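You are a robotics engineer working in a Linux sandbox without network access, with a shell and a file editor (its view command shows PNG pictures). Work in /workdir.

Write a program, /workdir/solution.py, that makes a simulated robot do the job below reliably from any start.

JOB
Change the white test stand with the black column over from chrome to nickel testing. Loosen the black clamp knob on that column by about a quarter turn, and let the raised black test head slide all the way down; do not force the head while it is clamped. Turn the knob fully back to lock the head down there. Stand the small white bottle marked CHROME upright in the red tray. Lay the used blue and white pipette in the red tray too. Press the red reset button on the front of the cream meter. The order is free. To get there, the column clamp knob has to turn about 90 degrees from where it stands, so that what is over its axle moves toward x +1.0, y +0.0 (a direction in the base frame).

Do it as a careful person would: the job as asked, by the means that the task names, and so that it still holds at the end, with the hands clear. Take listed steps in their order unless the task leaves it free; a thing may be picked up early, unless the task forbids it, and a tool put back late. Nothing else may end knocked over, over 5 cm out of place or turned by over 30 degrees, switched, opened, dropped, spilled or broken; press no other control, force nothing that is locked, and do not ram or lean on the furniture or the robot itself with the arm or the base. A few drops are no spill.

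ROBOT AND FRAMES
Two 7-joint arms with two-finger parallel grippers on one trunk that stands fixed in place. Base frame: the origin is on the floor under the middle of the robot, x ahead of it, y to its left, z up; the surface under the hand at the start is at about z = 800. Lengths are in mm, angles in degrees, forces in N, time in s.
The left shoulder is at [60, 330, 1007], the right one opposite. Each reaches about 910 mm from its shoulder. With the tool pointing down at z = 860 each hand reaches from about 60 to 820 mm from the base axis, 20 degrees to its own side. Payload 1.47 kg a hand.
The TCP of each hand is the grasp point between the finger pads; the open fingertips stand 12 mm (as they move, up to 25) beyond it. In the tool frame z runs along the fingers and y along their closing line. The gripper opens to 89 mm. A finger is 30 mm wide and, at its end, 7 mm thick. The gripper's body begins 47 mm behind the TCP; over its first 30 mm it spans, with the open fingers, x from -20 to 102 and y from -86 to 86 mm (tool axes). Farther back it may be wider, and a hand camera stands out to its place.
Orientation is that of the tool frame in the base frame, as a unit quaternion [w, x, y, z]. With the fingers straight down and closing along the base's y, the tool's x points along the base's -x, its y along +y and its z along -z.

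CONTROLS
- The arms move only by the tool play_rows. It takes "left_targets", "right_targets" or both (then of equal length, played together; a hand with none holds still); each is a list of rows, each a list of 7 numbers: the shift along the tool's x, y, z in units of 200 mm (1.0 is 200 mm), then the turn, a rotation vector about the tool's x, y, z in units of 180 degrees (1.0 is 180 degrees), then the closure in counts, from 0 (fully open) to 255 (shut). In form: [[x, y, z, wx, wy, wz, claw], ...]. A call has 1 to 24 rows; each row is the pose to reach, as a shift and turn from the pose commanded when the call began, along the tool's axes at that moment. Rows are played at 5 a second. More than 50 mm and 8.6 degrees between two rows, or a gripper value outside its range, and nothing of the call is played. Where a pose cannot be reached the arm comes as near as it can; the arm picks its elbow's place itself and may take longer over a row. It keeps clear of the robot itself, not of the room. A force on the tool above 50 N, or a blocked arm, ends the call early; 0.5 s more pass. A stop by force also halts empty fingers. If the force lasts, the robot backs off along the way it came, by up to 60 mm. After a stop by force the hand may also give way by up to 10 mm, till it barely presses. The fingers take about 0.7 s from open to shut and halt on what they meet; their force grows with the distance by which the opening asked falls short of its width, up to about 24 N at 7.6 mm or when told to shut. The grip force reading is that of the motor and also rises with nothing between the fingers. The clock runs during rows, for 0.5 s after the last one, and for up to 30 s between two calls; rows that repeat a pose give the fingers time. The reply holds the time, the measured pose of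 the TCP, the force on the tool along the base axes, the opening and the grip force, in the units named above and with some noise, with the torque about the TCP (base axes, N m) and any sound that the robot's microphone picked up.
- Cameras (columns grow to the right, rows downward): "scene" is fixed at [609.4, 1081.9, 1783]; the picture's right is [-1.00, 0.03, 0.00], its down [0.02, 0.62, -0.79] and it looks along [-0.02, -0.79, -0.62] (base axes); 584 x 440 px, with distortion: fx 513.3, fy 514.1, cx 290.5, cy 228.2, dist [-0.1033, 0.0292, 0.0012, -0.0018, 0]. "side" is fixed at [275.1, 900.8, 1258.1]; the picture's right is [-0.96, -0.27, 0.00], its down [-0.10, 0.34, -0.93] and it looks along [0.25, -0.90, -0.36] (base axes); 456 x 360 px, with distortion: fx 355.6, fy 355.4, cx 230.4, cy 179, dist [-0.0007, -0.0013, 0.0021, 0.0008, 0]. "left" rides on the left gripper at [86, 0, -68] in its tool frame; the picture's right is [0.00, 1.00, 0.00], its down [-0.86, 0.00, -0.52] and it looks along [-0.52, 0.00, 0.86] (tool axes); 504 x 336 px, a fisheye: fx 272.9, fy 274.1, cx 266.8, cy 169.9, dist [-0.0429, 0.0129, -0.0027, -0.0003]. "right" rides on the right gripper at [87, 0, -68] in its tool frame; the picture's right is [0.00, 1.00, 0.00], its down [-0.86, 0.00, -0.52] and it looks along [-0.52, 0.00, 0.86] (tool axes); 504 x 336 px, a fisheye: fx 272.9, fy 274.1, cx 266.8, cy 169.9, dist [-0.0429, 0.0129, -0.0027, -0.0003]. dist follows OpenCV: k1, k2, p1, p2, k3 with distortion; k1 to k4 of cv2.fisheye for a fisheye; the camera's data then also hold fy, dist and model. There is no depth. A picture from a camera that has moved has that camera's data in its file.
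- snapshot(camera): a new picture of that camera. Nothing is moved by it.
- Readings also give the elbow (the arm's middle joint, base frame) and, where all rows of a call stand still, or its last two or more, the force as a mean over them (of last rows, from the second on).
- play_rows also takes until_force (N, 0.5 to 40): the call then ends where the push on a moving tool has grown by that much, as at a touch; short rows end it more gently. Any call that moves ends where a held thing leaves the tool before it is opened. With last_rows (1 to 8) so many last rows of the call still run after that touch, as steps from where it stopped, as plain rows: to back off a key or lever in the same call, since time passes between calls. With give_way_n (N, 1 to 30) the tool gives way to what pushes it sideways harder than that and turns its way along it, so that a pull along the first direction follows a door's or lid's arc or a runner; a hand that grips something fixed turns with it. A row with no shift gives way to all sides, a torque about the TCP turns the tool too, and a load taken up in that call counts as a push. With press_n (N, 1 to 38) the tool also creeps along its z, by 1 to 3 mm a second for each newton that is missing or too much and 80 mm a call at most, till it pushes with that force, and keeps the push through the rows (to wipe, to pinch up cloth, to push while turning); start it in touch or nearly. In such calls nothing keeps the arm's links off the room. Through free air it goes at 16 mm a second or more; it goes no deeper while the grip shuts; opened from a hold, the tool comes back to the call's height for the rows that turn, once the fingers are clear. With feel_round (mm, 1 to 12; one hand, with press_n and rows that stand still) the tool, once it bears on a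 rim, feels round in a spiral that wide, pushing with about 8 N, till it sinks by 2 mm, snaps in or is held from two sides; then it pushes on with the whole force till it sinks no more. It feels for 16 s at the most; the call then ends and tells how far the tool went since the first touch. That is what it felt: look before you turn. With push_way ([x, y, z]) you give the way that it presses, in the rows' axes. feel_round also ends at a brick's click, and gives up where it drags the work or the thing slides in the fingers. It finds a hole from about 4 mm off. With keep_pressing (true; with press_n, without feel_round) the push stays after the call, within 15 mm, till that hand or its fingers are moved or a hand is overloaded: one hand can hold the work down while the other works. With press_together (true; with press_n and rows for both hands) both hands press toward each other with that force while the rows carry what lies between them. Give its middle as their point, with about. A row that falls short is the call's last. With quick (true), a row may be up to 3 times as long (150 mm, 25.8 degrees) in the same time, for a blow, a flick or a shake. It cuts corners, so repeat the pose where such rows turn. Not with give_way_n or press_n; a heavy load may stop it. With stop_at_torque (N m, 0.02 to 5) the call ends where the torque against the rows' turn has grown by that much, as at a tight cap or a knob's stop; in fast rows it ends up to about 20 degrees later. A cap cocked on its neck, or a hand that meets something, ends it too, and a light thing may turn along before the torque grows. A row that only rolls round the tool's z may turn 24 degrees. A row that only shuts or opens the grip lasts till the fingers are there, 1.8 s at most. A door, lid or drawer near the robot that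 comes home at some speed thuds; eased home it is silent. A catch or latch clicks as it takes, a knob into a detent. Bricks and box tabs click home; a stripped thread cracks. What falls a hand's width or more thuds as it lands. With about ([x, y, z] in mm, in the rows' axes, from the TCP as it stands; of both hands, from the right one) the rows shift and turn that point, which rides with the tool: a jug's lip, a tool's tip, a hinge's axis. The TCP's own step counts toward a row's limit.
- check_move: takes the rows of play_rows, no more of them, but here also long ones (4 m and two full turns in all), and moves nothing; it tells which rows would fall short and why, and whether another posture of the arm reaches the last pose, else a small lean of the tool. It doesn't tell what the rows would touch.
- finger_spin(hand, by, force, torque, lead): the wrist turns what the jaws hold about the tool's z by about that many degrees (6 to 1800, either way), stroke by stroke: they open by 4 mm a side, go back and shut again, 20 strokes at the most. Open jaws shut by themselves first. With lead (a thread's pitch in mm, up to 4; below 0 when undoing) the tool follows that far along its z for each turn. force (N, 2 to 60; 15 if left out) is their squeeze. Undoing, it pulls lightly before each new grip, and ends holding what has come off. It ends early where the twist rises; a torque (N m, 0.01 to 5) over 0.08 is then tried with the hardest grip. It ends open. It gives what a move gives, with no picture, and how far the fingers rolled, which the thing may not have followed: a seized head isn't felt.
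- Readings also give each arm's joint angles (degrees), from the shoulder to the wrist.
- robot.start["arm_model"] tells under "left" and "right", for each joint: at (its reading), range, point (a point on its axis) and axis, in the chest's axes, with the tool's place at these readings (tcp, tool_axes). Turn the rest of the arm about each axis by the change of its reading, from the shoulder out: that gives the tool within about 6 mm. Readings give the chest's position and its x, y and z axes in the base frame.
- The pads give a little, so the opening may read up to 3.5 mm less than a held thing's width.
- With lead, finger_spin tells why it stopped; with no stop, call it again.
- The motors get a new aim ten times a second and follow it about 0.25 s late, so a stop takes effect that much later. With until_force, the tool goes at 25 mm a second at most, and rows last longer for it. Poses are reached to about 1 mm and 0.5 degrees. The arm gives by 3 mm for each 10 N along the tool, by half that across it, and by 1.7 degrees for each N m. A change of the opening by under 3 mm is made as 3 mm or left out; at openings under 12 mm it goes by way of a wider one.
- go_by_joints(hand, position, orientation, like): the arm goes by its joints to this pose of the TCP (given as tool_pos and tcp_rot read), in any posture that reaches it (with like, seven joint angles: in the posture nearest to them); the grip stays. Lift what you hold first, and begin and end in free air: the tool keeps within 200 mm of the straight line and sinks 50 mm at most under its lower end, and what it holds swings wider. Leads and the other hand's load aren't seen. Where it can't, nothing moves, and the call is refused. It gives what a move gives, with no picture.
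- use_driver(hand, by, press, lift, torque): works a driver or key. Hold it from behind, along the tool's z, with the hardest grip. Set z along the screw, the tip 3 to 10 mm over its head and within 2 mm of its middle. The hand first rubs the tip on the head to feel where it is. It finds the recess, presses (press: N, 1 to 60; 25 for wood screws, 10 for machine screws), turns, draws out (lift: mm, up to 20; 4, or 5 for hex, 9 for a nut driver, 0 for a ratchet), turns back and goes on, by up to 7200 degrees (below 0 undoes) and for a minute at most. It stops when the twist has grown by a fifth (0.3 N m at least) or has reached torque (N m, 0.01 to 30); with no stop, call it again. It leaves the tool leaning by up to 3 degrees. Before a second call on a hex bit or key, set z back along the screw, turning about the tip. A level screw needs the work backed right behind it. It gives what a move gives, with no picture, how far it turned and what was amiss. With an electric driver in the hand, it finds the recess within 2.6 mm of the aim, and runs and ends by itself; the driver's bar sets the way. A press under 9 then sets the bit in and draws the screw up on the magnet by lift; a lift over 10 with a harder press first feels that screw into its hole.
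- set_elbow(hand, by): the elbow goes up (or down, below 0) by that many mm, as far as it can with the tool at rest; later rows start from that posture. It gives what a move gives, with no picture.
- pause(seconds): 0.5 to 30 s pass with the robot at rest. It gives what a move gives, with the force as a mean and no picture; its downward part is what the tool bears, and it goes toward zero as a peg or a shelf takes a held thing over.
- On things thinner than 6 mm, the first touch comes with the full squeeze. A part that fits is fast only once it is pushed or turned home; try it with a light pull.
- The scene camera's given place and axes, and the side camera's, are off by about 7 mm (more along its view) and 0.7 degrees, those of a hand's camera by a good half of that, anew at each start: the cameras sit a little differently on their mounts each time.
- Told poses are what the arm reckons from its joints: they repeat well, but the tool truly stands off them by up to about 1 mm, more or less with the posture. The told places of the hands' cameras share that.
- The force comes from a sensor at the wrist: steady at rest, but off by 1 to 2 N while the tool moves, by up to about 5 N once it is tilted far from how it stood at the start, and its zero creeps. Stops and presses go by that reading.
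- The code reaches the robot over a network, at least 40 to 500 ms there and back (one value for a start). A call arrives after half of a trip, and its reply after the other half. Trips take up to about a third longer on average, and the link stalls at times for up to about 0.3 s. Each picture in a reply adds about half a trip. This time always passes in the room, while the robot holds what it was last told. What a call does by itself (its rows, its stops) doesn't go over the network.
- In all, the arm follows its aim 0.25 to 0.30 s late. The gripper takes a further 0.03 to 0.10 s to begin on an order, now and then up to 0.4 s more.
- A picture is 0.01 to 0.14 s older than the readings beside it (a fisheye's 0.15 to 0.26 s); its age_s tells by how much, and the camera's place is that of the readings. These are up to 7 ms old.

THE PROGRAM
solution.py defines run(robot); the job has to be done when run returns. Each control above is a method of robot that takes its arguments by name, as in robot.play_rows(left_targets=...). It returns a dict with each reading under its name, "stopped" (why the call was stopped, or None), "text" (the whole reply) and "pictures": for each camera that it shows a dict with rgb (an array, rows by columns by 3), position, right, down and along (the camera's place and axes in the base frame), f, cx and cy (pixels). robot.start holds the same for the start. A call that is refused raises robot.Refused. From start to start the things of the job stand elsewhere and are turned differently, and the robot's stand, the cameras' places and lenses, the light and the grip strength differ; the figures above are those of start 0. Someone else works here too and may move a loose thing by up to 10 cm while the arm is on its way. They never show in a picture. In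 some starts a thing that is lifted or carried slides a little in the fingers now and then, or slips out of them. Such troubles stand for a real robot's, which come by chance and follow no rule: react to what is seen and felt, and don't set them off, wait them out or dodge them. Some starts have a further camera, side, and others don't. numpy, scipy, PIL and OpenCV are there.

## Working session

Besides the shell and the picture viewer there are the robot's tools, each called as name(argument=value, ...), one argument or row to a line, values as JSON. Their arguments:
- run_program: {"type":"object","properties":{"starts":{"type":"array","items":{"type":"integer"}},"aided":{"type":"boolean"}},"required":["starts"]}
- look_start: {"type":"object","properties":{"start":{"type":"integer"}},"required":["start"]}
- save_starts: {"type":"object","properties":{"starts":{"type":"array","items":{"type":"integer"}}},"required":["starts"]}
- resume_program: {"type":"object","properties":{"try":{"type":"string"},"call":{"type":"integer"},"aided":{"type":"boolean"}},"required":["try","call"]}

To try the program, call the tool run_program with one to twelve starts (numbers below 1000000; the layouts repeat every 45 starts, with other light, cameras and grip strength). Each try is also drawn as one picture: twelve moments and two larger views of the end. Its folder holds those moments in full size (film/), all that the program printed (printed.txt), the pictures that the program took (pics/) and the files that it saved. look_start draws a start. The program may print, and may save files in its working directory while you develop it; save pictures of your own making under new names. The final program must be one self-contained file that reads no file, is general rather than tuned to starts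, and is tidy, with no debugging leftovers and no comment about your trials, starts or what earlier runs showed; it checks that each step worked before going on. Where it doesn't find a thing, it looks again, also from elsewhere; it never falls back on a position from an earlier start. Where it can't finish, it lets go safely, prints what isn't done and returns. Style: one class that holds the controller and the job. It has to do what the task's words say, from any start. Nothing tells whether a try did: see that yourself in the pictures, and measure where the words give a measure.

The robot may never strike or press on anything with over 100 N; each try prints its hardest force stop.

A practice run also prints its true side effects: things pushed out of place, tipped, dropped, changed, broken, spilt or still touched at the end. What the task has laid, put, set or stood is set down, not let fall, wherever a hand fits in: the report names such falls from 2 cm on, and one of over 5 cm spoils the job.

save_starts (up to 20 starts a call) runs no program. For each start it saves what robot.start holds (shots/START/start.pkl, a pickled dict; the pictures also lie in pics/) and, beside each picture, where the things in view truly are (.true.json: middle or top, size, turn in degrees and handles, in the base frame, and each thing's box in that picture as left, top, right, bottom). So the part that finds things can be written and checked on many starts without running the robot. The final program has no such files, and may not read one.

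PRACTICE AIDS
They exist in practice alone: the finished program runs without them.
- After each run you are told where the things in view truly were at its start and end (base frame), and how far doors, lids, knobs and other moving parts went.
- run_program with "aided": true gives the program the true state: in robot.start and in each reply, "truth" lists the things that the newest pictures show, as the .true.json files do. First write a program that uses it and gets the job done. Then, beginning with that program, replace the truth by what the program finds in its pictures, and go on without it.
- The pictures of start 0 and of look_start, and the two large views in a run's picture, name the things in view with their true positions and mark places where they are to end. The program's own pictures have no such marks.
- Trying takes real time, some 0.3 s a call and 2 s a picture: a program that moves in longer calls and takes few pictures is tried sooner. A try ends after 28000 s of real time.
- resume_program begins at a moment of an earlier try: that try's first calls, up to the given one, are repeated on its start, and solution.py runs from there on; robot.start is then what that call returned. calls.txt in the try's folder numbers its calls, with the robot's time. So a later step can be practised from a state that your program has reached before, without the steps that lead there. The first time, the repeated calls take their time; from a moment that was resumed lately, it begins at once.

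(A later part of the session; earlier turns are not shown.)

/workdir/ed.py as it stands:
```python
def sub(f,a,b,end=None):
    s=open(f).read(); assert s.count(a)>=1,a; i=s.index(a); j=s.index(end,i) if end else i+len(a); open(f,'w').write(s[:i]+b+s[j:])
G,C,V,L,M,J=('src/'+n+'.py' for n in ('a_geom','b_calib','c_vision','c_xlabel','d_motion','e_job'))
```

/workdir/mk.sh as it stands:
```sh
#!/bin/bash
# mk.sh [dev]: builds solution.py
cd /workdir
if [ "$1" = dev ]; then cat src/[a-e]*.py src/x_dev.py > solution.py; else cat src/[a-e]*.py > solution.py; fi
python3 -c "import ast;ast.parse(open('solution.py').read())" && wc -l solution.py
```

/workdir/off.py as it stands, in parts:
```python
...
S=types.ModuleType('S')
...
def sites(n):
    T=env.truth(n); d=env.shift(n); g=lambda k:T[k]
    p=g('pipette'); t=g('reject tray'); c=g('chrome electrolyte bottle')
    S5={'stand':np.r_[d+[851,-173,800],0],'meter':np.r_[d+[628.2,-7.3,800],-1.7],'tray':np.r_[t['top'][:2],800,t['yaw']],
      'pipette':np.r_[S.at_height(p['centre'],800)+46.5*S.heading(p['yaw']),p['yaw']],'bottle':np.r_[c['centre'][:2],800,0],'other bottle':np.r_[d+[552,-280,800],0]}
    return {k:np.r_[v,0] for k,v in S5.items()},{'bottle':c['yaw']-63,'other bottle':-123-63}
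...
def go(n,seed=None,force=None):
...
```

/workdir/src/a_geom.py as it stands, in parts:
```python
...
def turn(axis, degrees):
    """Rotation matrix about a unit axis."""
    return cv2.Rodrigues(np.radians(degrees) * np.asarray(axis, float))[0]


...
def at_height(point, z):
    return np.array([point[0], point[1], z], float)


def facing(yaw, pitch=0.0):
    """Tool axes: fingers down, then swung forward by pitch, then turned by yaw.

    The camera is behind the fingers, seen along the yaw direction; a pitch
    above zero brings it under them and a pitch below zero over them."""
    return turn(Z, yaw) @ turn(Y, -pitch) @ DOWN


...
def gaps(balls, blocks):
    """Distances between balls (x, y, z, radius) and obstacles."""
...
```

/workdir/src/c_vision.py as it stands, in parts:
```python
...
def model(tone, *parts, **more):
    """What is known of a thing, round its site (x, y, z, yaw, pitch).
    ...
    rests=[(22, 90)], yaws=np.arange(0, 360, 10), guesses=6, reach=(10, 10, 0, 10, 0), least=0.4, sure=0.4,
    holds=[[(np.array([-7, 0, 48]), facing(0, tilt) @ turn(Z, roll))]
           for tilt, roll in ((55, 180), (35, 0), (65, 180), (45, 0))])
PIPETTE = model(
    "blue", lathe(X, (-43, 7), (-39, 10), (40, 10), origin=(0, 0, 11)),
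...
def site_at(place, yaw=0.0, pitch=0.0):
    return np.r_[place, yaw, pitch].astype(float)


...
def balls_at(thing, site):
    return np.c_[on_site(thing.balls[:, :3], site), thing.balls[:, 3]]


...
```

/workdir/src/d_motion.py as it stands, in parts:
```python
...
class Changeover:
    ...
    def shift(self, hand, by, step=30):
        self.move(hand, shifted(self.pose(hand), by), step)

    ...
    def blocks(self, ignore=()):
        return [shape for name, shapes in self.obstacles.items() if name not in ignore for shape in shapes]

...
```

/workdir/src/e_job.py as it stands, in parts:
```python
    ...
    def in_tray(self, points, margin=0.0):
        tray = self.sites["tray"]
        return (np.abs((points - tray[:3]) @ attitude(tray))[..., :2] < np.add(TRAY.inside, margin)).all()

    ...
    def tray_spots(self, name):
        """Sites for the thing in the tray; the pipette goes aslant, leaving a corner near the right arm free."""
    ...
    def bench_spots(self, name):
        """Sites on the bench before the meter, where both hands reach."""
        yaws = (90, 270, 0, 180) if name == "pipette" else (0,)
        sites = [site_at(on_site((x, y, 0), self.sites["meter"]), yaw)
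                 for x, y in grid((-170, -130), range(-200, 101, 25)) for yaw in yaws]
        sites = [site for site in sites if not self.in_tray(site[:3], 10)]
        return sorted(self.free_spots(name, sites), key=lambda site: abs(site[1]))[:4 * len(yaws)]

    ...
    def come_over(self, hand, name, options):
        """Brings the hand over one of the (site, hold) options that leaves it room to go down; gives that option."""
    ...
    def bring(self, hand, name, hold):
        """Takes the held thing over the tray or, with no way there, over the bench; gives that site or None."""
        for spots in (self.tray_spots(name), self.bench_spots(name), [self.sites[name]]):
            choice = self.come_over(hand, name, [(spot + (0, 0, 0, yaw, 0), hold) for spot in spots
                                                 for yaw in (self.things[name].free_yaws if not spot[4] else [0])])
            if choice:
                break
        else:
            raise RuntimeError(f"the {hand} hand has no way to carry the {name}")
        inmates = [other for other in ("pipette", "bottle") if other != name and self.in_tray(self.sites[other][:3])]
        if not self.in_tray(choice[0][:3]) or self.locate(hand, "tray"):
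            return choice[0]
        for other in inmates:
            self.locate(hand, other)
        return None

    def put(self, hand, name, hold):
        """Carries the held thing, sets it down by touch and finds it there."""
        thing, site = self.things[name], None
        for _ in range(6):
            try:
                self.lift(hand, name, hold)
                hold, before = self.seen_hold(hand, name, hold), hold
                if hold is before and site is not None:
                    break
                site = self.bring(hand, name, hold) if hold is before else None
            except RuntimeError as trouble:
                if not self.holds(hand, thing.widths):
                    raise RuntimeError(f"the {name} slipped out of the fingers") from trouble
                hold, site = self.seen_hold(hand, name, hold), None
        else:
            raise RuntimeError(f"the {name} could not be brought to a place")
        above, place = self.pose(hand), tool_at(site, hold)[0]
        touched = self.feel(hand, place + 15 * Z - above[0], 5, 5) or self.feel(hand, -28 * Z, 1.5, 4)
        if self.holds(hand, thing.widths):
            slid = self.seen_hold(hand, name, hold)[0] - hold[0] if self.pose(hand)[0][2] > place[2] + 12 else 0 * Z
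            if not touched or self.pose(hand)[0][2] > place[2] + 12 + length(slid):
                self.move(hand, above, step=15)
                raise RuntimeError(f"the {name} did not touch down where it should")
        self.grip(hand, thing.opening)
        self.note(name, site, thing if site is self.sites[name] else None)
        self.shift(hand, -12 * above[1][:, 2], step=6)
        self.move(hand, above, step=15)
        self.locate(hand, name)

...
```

run_program(
  starts=[109,104],
  aided=true,
)

```text
start 109: the program ran to its end; ended at 1240 s after 514 calls; force stops 0; side effects: chrome bottle tipped; picture: runs/023_start109/film.png
truly, at the start (base frame, mm): column clamp knob middle [801.0, -124.0, 1007.0], turned to 0.0 degrees (shut 0.0, open 180.0); test head middle [720.0, -187.0, 1019.0], slid to 90.0 (shut 0.0, open 100.0); chrome electrolyte bottle middle [365.0, -443.0, 847.0], turned 66.0 degrees; reject tray top [399.0, 305.0, 804.0], turned -101.0 degrees; pipette middle [332.0, -44.0, 810.0], turned 94.0 degrees; bottle cap middle [502.0, -230.0, 888.0], turned -123.0 degrees; bottle cap middle [365.0, -443.0, 888.0], turned 66.0 degrees; test cell middle [663.0, -204.0, 971.0], slid to -2.0 (shut -2.0, open 4.0); nickel electrolyte bottle middle [502.0, -230.0, 847.0], turned -123.0 degrees; pipette plunger middle [322.0, 80.0, 811.0], slid to -0.0 (shut 0.0, open 15.0); end point knob middle [575.0, 81.0, 863.0], turned to 0.0 degrees (shut -60.0, open 60.0); balance knob middle [574.0, 17.0, 865.0], turned to 0.0 degrees (shut -120.0, open 120.0); reject tray middle [399.0, 305.0, 830.0], turned -101.0 degrees; water beaker middle [490.0, -334.0, 831.0], turned -138.0 degrees
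truly, at the end (base frame, mm): column clamp knob middle [802.0, -124.0, 913.0], turned to 0.0 degrees (shut 0.0, open 180.0); test head middle [720.0, -187.0, 925.0], slid to -4.0 (shut 0.0, open 100.0); chrome electrolyte bottle middle [352.0, 251.0, 825.0], turned -13.0 degrees; reject tray top [399.0, 305.0, 804.0], turned -101.0 degrees; pipette middle [392.0, 318.0, 815.0], turned -70.0 degrees; bottle cap middle [359.0, 292.0, 824.0], turned -13.0 degrees; anvil middle [428.0, -700.0, 1129.0], slid to -0.0 (shut -30.0, open 35.0); reject tray middle [399.0, 305.0, 830.0], turned -101.0 degrees; handwheel middle [424.0, -700.0, 1009.0], turned to -0.0 degrees (shut -1350.0, open 1560.0)
truly, parts that move: column clamp knob turns from 0 (shut) to 180 (open) degrees: 0 at the start, 0 to 90.2 on the way, 0 at the end; test head slides from 0 (shut) to 100 (open) mm: 90 at the start, -4.2 to 90 on the way, -4 at the end; test cell slides from -2 (shut) to 4 (open) mm: -2 at the start, -2 to 4 on the way, 4 at the end; pipette plunger slides from 0 (shut) to 15 (open) mm: -0 at the start, -0 to -0 on the way, -0 at the end; end point knob turns from -60 (shut) to 60 (open) degrees: 0 at the start, 0 to 0 on the way, 0 at the end; balance knob turns from -120 (shut) to 120 (open) degrees: 0 at the start, 0 to 0 on the way, 0 at the end; anvil slides from -30 (shut) to 35 (open) mm: -0 at the start, -0 to -0 on the way, -0 at the end; handwheel turns from -1350 (shut) to 1560 (open) degrees: -0 at the start, -0 to -0 on the way, -0 at the end
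missing [] [342.4 203.5 826.   79.9  90. ] False
Could not stand the chrome bottle in the tray yet: no hand can come at the bottle
Could not stand the chrome bottle in the tray yet: no hand can come at the bottle
Could not stand the chrome bottle in the tray yet: no hand can come at the bottle
Could not stand the chrome bottle in the tray yet: no hand can come at the bottle
Could not stand the chrome bottle in the tray yet: no hand can come at the bottle
Could not stand the chrome bottle in the tray yet: no hand can come at the bottle
Could not stand the chrome bottle in the tray yet: no hand can come at the bottle
Could not stand the chrome bottle in the tray yet: no hand can come at the bottle
Could not stand the chrome bottle in the tray yet: no hand can come at the bottle
Could not stand the chrome bottle in the tray yet: no hand can come at the bottle
Could not stand the chrome bottle in the tray yet: no hand can come at the bottle
Could not stand the chrome bottle in the tray yet: no hand can come at the bottle
Could not stand the chrome bottle in the tray yet: no hand can come at the bottle
Could not stand the chrome bottle in the tray yet: no hand can come at the bottle
Could not stand the chrome bottle in the tray yet: no hand can come at the bottle
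Not done: stand the chrome bottle in the tray

start 104: the program ran to its end; ended at 1262 s after 511 calls; force stops 0; side effects: chrome bottle tipped; picture: runs/023_start104/film.png
truly, at the start (base frame, mm): column clamp knob middle [751.0, -124.0, 1007.0], turned to 0.0 degrees (shut 0.0, open 180.0); test head middle [670.0, -187.0, 1019.0], slid to 90.0 (shut 0.0, open 100.0); chrome electrolyte bottle middle [552.0, -437.0, 847.0], turned -29.0 degrees; reject tray top [365.0, 240.0, 804.0], turned -90.0 degrees; pipette middle [407.0, 51.0, 810.0], turned 179.0 degrees; bottle cap middle [452.0, -230.0, 888.0], turned -123.0 degrees; end point knob middle [525.0, 81.0, 863.0], turned to 0.0 degrees (shut -60.0, open 60.0); test cell middle [613.0, -204.0, 971.0], slid to -2.0 (shut -2.0, open 4.0); reject tray middle [365.0, 240.0, 830.0], turned -90.0 degrees; balance knob middle [524.0, 17.0, 865.0], turned to 0.0 degrees (shut -120.0, open 120.0); pipette plunger middle [283.0, 52.0, 811.0], slid to -0.0 (shut 0.0, open 15.0); nickel electrolyte bottle middle [452.0, -230.0, 847.0], turned -123.0 degrees; left tilt foot middle [534.0, 255.0, 819.0], turned to -0.0 degrees (shut 0.0, open 95.0); right tilt foot middle [527.0, 7.0, 819.0], turned to -0.0 degrees (shut 0.0, open 95.0); water beaker middle [440.0, -334.0, 831.0], turned -138.0 degrees; thickness meter middle [652.0, 128.0, 849.0], turned -92.0 degrees
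truly, at the end (base frame, mm): column clamp knob middle [751.0, -124.0, 913.0], turned to 0.0 degrees (shut 0.0, open 180.0); test head middle [670.0, -187.0, 925.0], slid to -4.0 (shut 0.0, open 100.0); chrome electrolyte bottle middle [334.0, 173.0, 825.0], turned 3.0 degrees; reject tray top [365.0, 240.0, 804.0], turned -90.0 degrees; pipette middle [372.0, 226.0, 815.0], turned 122.0 degrees; anvil middle [378.0, -700.0, 1129.0], slid to -0.0 (shut -30.0, open 35.0); pipette plunger middle [306.0, 331.0, 815.0], slid to -0.0 (shut 0.0, open 15.0); diamond indenter middle [378.0, -700.0, 1256.0], slid to -0.0 (shut 0.0, open 5.0); handwheel middle [374.0, -700.0, 1009.0], turned to -0.0 degrees (shut -1350.0, open 1560.0); waste beaker middle [435.0, -396.0, 831.0], turned -140.0 degrees; reject tray middle [365.0, 240.0, 830.0], turned -90.0 degrees; bottle cap middle [457.0, -235.0, 888.0], turned -124.0 degrees; water beaker middle [440.0, -334.0, 831.0], turned -138.0 degrees
truly, parts that move: column clamp knob turns from 0 (shut) to 180 (open) degrees: 0 at the start, 0 to 90.2 on the way, 0 at the end; test head slides from 0 (shut) to 100 (open) mm: 90 at the start, -4.2 to 90 on the way, -4 at the end; end point knob turns from -60 (shut) to 60 (open) degrees: 0 at the start, 0 to 0 on the way, 0 at the end; test cell slides from -2 (shut) to 4 (open) mm: -2 at the start, -2 to 4 on the way, 3.9 at the end; balance knob turns from -120 (shut) to 120 (open) degrees: 0 at the start, 0 to 0 on the way, 0 at the end; pipette plunger slides from 0 (shut) to 15 (open) mm: -0 at the start, -0 to -0 on the way, -0 at the end; left tilt foot turns from 0 (shut) to 95 (open) degrees: -0 at the start, -0 to -0 on the way, -0 at the end; right tilt foot turns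 from 0 (shut) to 95 (open) degrees: -0 at the start, -0 to -0 on the way, -0 at the end
missing [] [335.3 126.1 826.   92.7  90. ] False
Could not stand the chrome bottle in the tray yet: no hand can come at the bottle
Could not stand the chrome bottle in the tray yet: no hand can come at the bottle
Could not stand the chrome bottle in the tray yet: no hand can come at the bottle
Could not stand the chrome bottle in the tray yet: no hand can come at the bottle
Could not stand the chrome bottle in the tray yet: no hand can come at the bottle
Could not stand the chrome bottle in the tray yet: no hand can come at the bottle
Could not stand the chrome bottle in the tray yet: no hand can come at the bottle
Could not stand the chrome bottle in the tray yet: no hand can come at the bottle
Could not stand the chrome bottle in the tray yet: no hand can come at the bottle
Could not stand the chrome bottle in the tray yet: no hand can come at the bottle
Could not stand the chrome bottle in the tray yet: no hand can come at the bottle
Could not stand the chrome bottle in the tray yet: no hand can come at the bottle
Could not stand the chrome bottle in the tray yet: no hand can come at the bottle
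Could not stand the chrome bottle in the tray yet: no hand can come at the bottle
Could not stand the chrome bottle in the tray yet: no hand can come at the bottle
Not done: stand the chrome bottle in the tray
```

```bash
cd /workdir && export OMP_NUM_THREADS=1 OPENBLAS_NUM_THREADS=1 && cat > t6.py <<'E'
from off import *
def one(n):
    rng=np.random.default_rng(n)
    def force(c):
        for k,v in c.true.items(): c.note(k,v)
        p=c.tray_spots('pipette')[0]; c.note('pipette',p); t=c.true['tray']; b=c.tray_spots('bottle')[0]
        inside=n%3>0
        for _ in range(2000):
            s=S.site_at(S.at_height(b[:3]+rng.uniform(-1,1,3)*(40 if inside else 130),822+4*inside),rng.uniform(0,360),90)
            B=S.balls_at(S.FALLEN_BOTTLE,s)
            if c.in_tray(B[:,:3])==inside and c.in_tray(s[:3])==inside and s[0]>env.shift(n)[0]+385 and S.gaps(B,np.array(c.blocks(('bottle','bench','small things','unseen things')))).min()>0: break
        for k in c.true: del c.obstacles[k]
        c.sites={}; c.label_read=True; c.out.append('in' if inside else 'out')
        note=c.note
        c.note=lambda k,v,th=None: note(k,v,S.FALLEN_BOTTLE if v[4]==90 else th)
        c.press_reset=c.change_head=lambda:None; c.gap=c.swing=0
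        return {'pipette':p,'bottle':s}
    return go(n,None,force)
from multiprocessing import Pool
with Pool(2) as p: R=p.map(one,range(45))
for w in ('in','out'): print(w,sum(f' {w} ' in r and 'Not done' not in r and 'Could not' not in r for r in R),'of',sum(f' {w} ' in r for r in R))
if len(sys.argv)>1:
    for r in R: print(r.split(' rows')[0], r.split('looks')[1][:90])
E
python3 t6.py; python3 - <<'E'
from ed import *
sub(V,"    holds=[[(np.array([-7, 0, 48])","""    opening=54, holds=[[(turn(Z, lean) @ (-7, 0, along), facing(lean, tilt) @ turn(Z, roll))
                        for lean in (0, 14, -14, 28, -28) for along in (48, 32)]
                       for tilt, roll in ((55, 180), (35, 0), (65, 180), (45, 0), (76, 180))])
""","PIPETTE = model(")
E
python3 t6.py v | cut -c1-130 | awk 'NR<3 || /Could/' | head -24
```

```text
multiprocessing.pool.RemoteTraceback: 
"""
Traceback (most recent call last):
  File "/workdir/t6.py", line 18, in one
    return go(n,None,force)
  File "/workdir/off.py", line 59, in go
    if force: c.true.update(force(c))
                            ~~~~~^^^
  File "/workdir/t6.py", line 6, in force
    p=c.tray_spots('pipette')[0]; c.note('pipette',p); t=c.true['tray']; b=c.tray_spots('bottle')[0]
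      ~~~~~~~~~~~~~~~~~~~~~~~^^^
IndexError: list index out of range
"""

The above exception was the direct cause of the following exception:

Traceback (most recent call last):
  File "/workdir/t6.py", line 20, in <module>
    with Pool(2) as p: R=p.map(one,range(45))
                         ~~~~~^^^^^^^^^^^^^^^
IndexError: list index out of range
multiprocessing.pool.RemoteTraceback: 
"""
Traceback (most recent call last):
  File "/workdir/t6.py", line 18, in one
    return go(n,None,force)
  File "/workdir/off.py", line 59, in go
    if force: c.true.update(force(c))
                            ~~~~~^^^
  File "/workdir/t6.py", line 6, in force
    p=c.tray_spots('pipette')[0]; c.note('pipette',p); t=c.true['tray']; b=c.tray_spots('bottle')[0]
      ~~~~~~~~~~~~~~~~~~~~~~~^^^
IndexError: list index out of range
"""

The above exception was the direct cause of the following exception:

Traceback (most recent call last):
  File "/workdir/t6.py", line 20, in <module>
    with Pool(2) as p: R=p.map(one,range(45))
                         ~~~~~^^^^^^^^^^^^^^^
IndexError: list index out of range
```

```bash
cd /workdir && export OMP_NUM_THREADS=1 OPENBLAS_NUM_THREADS=1 && sed -i "s/        p=c.tray_spots('pipette')\[0\];/        u=c.obstacles.pop('unseen things'); p=c.tray_spots('pipette')[0];/; s/        c.sites={}; c.label_read/        c.obstacles['unseen things']=u; c.sites={}; c.label_read/" t6.py && python3 t6.py v 2>&1 | cut -c1-130 | awk 'NR<3 || /Could/' | head -24
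```

```text
in 9 of 32
out 13 of 15
1 in  7 1s Could not stand the chrome bottle in the tray yet: no hand can come at the bottle | 
4 in  7 1s Could not stand the chrome bottle in the tray yet: no hand can come at the bottle | 
5 in  7 1s Could not stand the chrome bottle in the tray yet: no hand can come at the bottle | 
8 in  7 1s Could not stand the chrome bottle in the tray yet: no hand can come at the bottle | 
10 in  7 1s Could not stand the chrome bottle in the tray yet: no hand can come at the bottle | 
13 in  7 1s Could not stand the chrome bottle in the tray yet: no hand can come at the bottle | 
14 in  7 1s Could not stand the chrome bottle in the tray yet: no hand can come at the bottle | 
17 in  7 1s Could not stand the chrome bottle in the tray yet: no hand can come at the bottle | 
19 in  7 1s Could not stand the chrome bottle in the tray yet: no hand can come at the bottle | 
22 in  7 1s Could not stand the chrome bottle in the tray yet: no hand can come at the bottle | 
25 in  7 1s Could not stand the chrome bottle in the tray yet: no hand can come at the bottle | 
26 in b:l76  22 1s Could not stand the chrome bottle in the tray yet: the bottle could not be brought 
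29 in  7 1s Could not stand the chrome bottle in the tray yet: no hand can come at the bottle | 
32 in  7 1s Could not stand the chrome bottle in the tray yet: no hand can come at the bottle | 
33 out  7 1s Could not stand the chrome bottle in the tray yet: no hand can come at the bottle | 
34 in  7 1s Could not stand the chrome bottle in the tray yet: no hand can come at the bottle | 
35 in  7 1s Could not stand the chrome bottle in the tray yet: no hand can come at the bottle | 
36 out  7 2s Could not stand the chrome bottle in the tray yet: no hand can come at the bottle | 
38 in  7 1s Could not stand the chrome bottle in the tray yet: no hand can come at the bottle | 
40 in  7 1s Could not stand the chrome bottle in the tray yet: no hand can come at the bottle | 
```

```bash
cd /workdir && export OMP_NUM_THREADS=1 OPENBLAS_NUM_THREADS=1 && python3 - <<'E'
from ed import *
sub(V,"(45, 0), (76, 180))])","(45, 0), (76, 180), (90, 0), (90, 180))])")
sub(J,'''        for spots in (self.tray_spots(name), self.bench_spots(name), [self.sites[name]]):''','''        thing, bench = self.things[name], self.bench_spots(name)
        still_lying = [spot + (0, 0, z, 0, pitch) for spot in bench for z, pitch in thing.rests if pitch]
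        for spots in (self.tray_spots(name), bench, still_lying, [self.sites[name]]):
            yaws = thing.free_yaws if len(spots) > 1 or not self.sites[name][4] else [0]
            choice = self.come_over(hand, name, [(spot + (0, 0, 0, yaw, 0), hold) for spot in spots for yaw in yaws])
''','            if choice:')
sub(J,"thing if site is self.sites[name] else None)","thing if site[4] else None)")
E
python3 t6.py v 2>&1 | cut -c1-130 | awk 'NR<3 || /Could/' | head -24
```

```text
in 19 of 32
out 13 of 15
1 in  7 1s Could not stand the chrome bottle in the tray yet: no hand can come at the bottle | 
5 in  7 1s Could not stand the chrome bottle in the tray yet: no hand can come at the bottle | 
8 in  7 1s Could not stand the chrome bottle in the tray yet: no hand can come at the bottle | 
13 in  7 1s Could not stand the chrome bottle in the tray yet: no hand can come at the bottle | 
14 in  7 1s Could not stand the chrome bottle in the tray yet: no hand can come at the bottle | 
25 in  7 1s Could not stand the chrome bottle in the tray yet: no hand can come at the bottle | 
29 in  7 1s Could not stand the chrome bottle in the tray yet: no hand can come at the bottle | 
33 out  7 1s Could not stand the chrome bottle in the tray yet: no hand can come at the bottle | 
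34 in  7 1s Could not stand the chrome bottle in the tray yet: no hand can come at the bottle | 
35 in  7 1s Could not stand the chrome bottle in the tray yet: no hand can come at the bottle | 
36 out  7 1s Could not stand the chrome bottle in the tray yet: no hand can come at the bottle | 
38 in  7 2s Could not stand the chrome bottle in the tray yet: no hand can come at the bottle | 
40 in  7 1s Could not stand the chrome bottle in the tray yet: no hand can come at the bottle | 
```

```bash
cd /workdir && export OMP_NUM_THREADS=1 OPENBLAS_NUM_THREADS=1 && python3 - <<'E'
from ed import *
sub(J,'''        for spots in (self.tray_spots(name), bench, still_lying''','''        places = [[spot + (0, 0, 0, yaw, 0) for spot in spots for yaw in thing.free_yaws]
                  for spots in (self.tray_spots(name), bench, still_lying)]
        for sites in places + [[self.sites[name]]]:
            choice = self.come_over(hand, name, [(site, hold) for site in sites])
''','            if choice:')
E
python3 t6.py; for s in 0 2; do python3 off.py $s | grep 'Could\|Not done\|Giving' | cut -c1-260; done; ./mk.sh dev
```

```text
in 19 of 32
out 13 of 15
5 moved tray [432. 135.] p:l18  L L b:l0  rows 5258 swing 19 gap 18 looks 24 20s Could not press the reset button yet: no hand can come at the reset button | Could not press the reset button yet: no hand can come at the reset button | Could not press the reset
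4 moved bottle [ 611. -491.] p:l0  L b:r40x b:r40x b:r40x b:r40x b:r40x btn:r b:r40x b:r40x b:r40x b:r40x b:r40x b:r40x b:r40x b:r40x b:r40x b:r40x rows 1246 swing 17 gap 18 looks 15 27s Could not stand the chrome bottle in the tray yet: no hand can come at th
8 moved bottle [ 492. -539.] p:l0  L b:r40x b:r40x b:r40x b:r40x b:r40x btn:r b:r40x b:r40x b:r40x b:r40x b:r40x b:r40x b:r40x b:r40x b:r40x b:r40x rows 1242 swing 13 gap 16 looks 15 34s Could not stand the chrome bottle in the tray yet: no hand can come at th
31 moved bottle [ 564. -549.] p:l0  L btn:r rows 876 swing 20 gap 18 looks 15 2s Could not stand the chrome bottle in the tray yet: no hand can come at the bottle | Could not stand the chrome bottle in the tray yet: no hand can come at the bottle | Could not s
1455 solution.py
```

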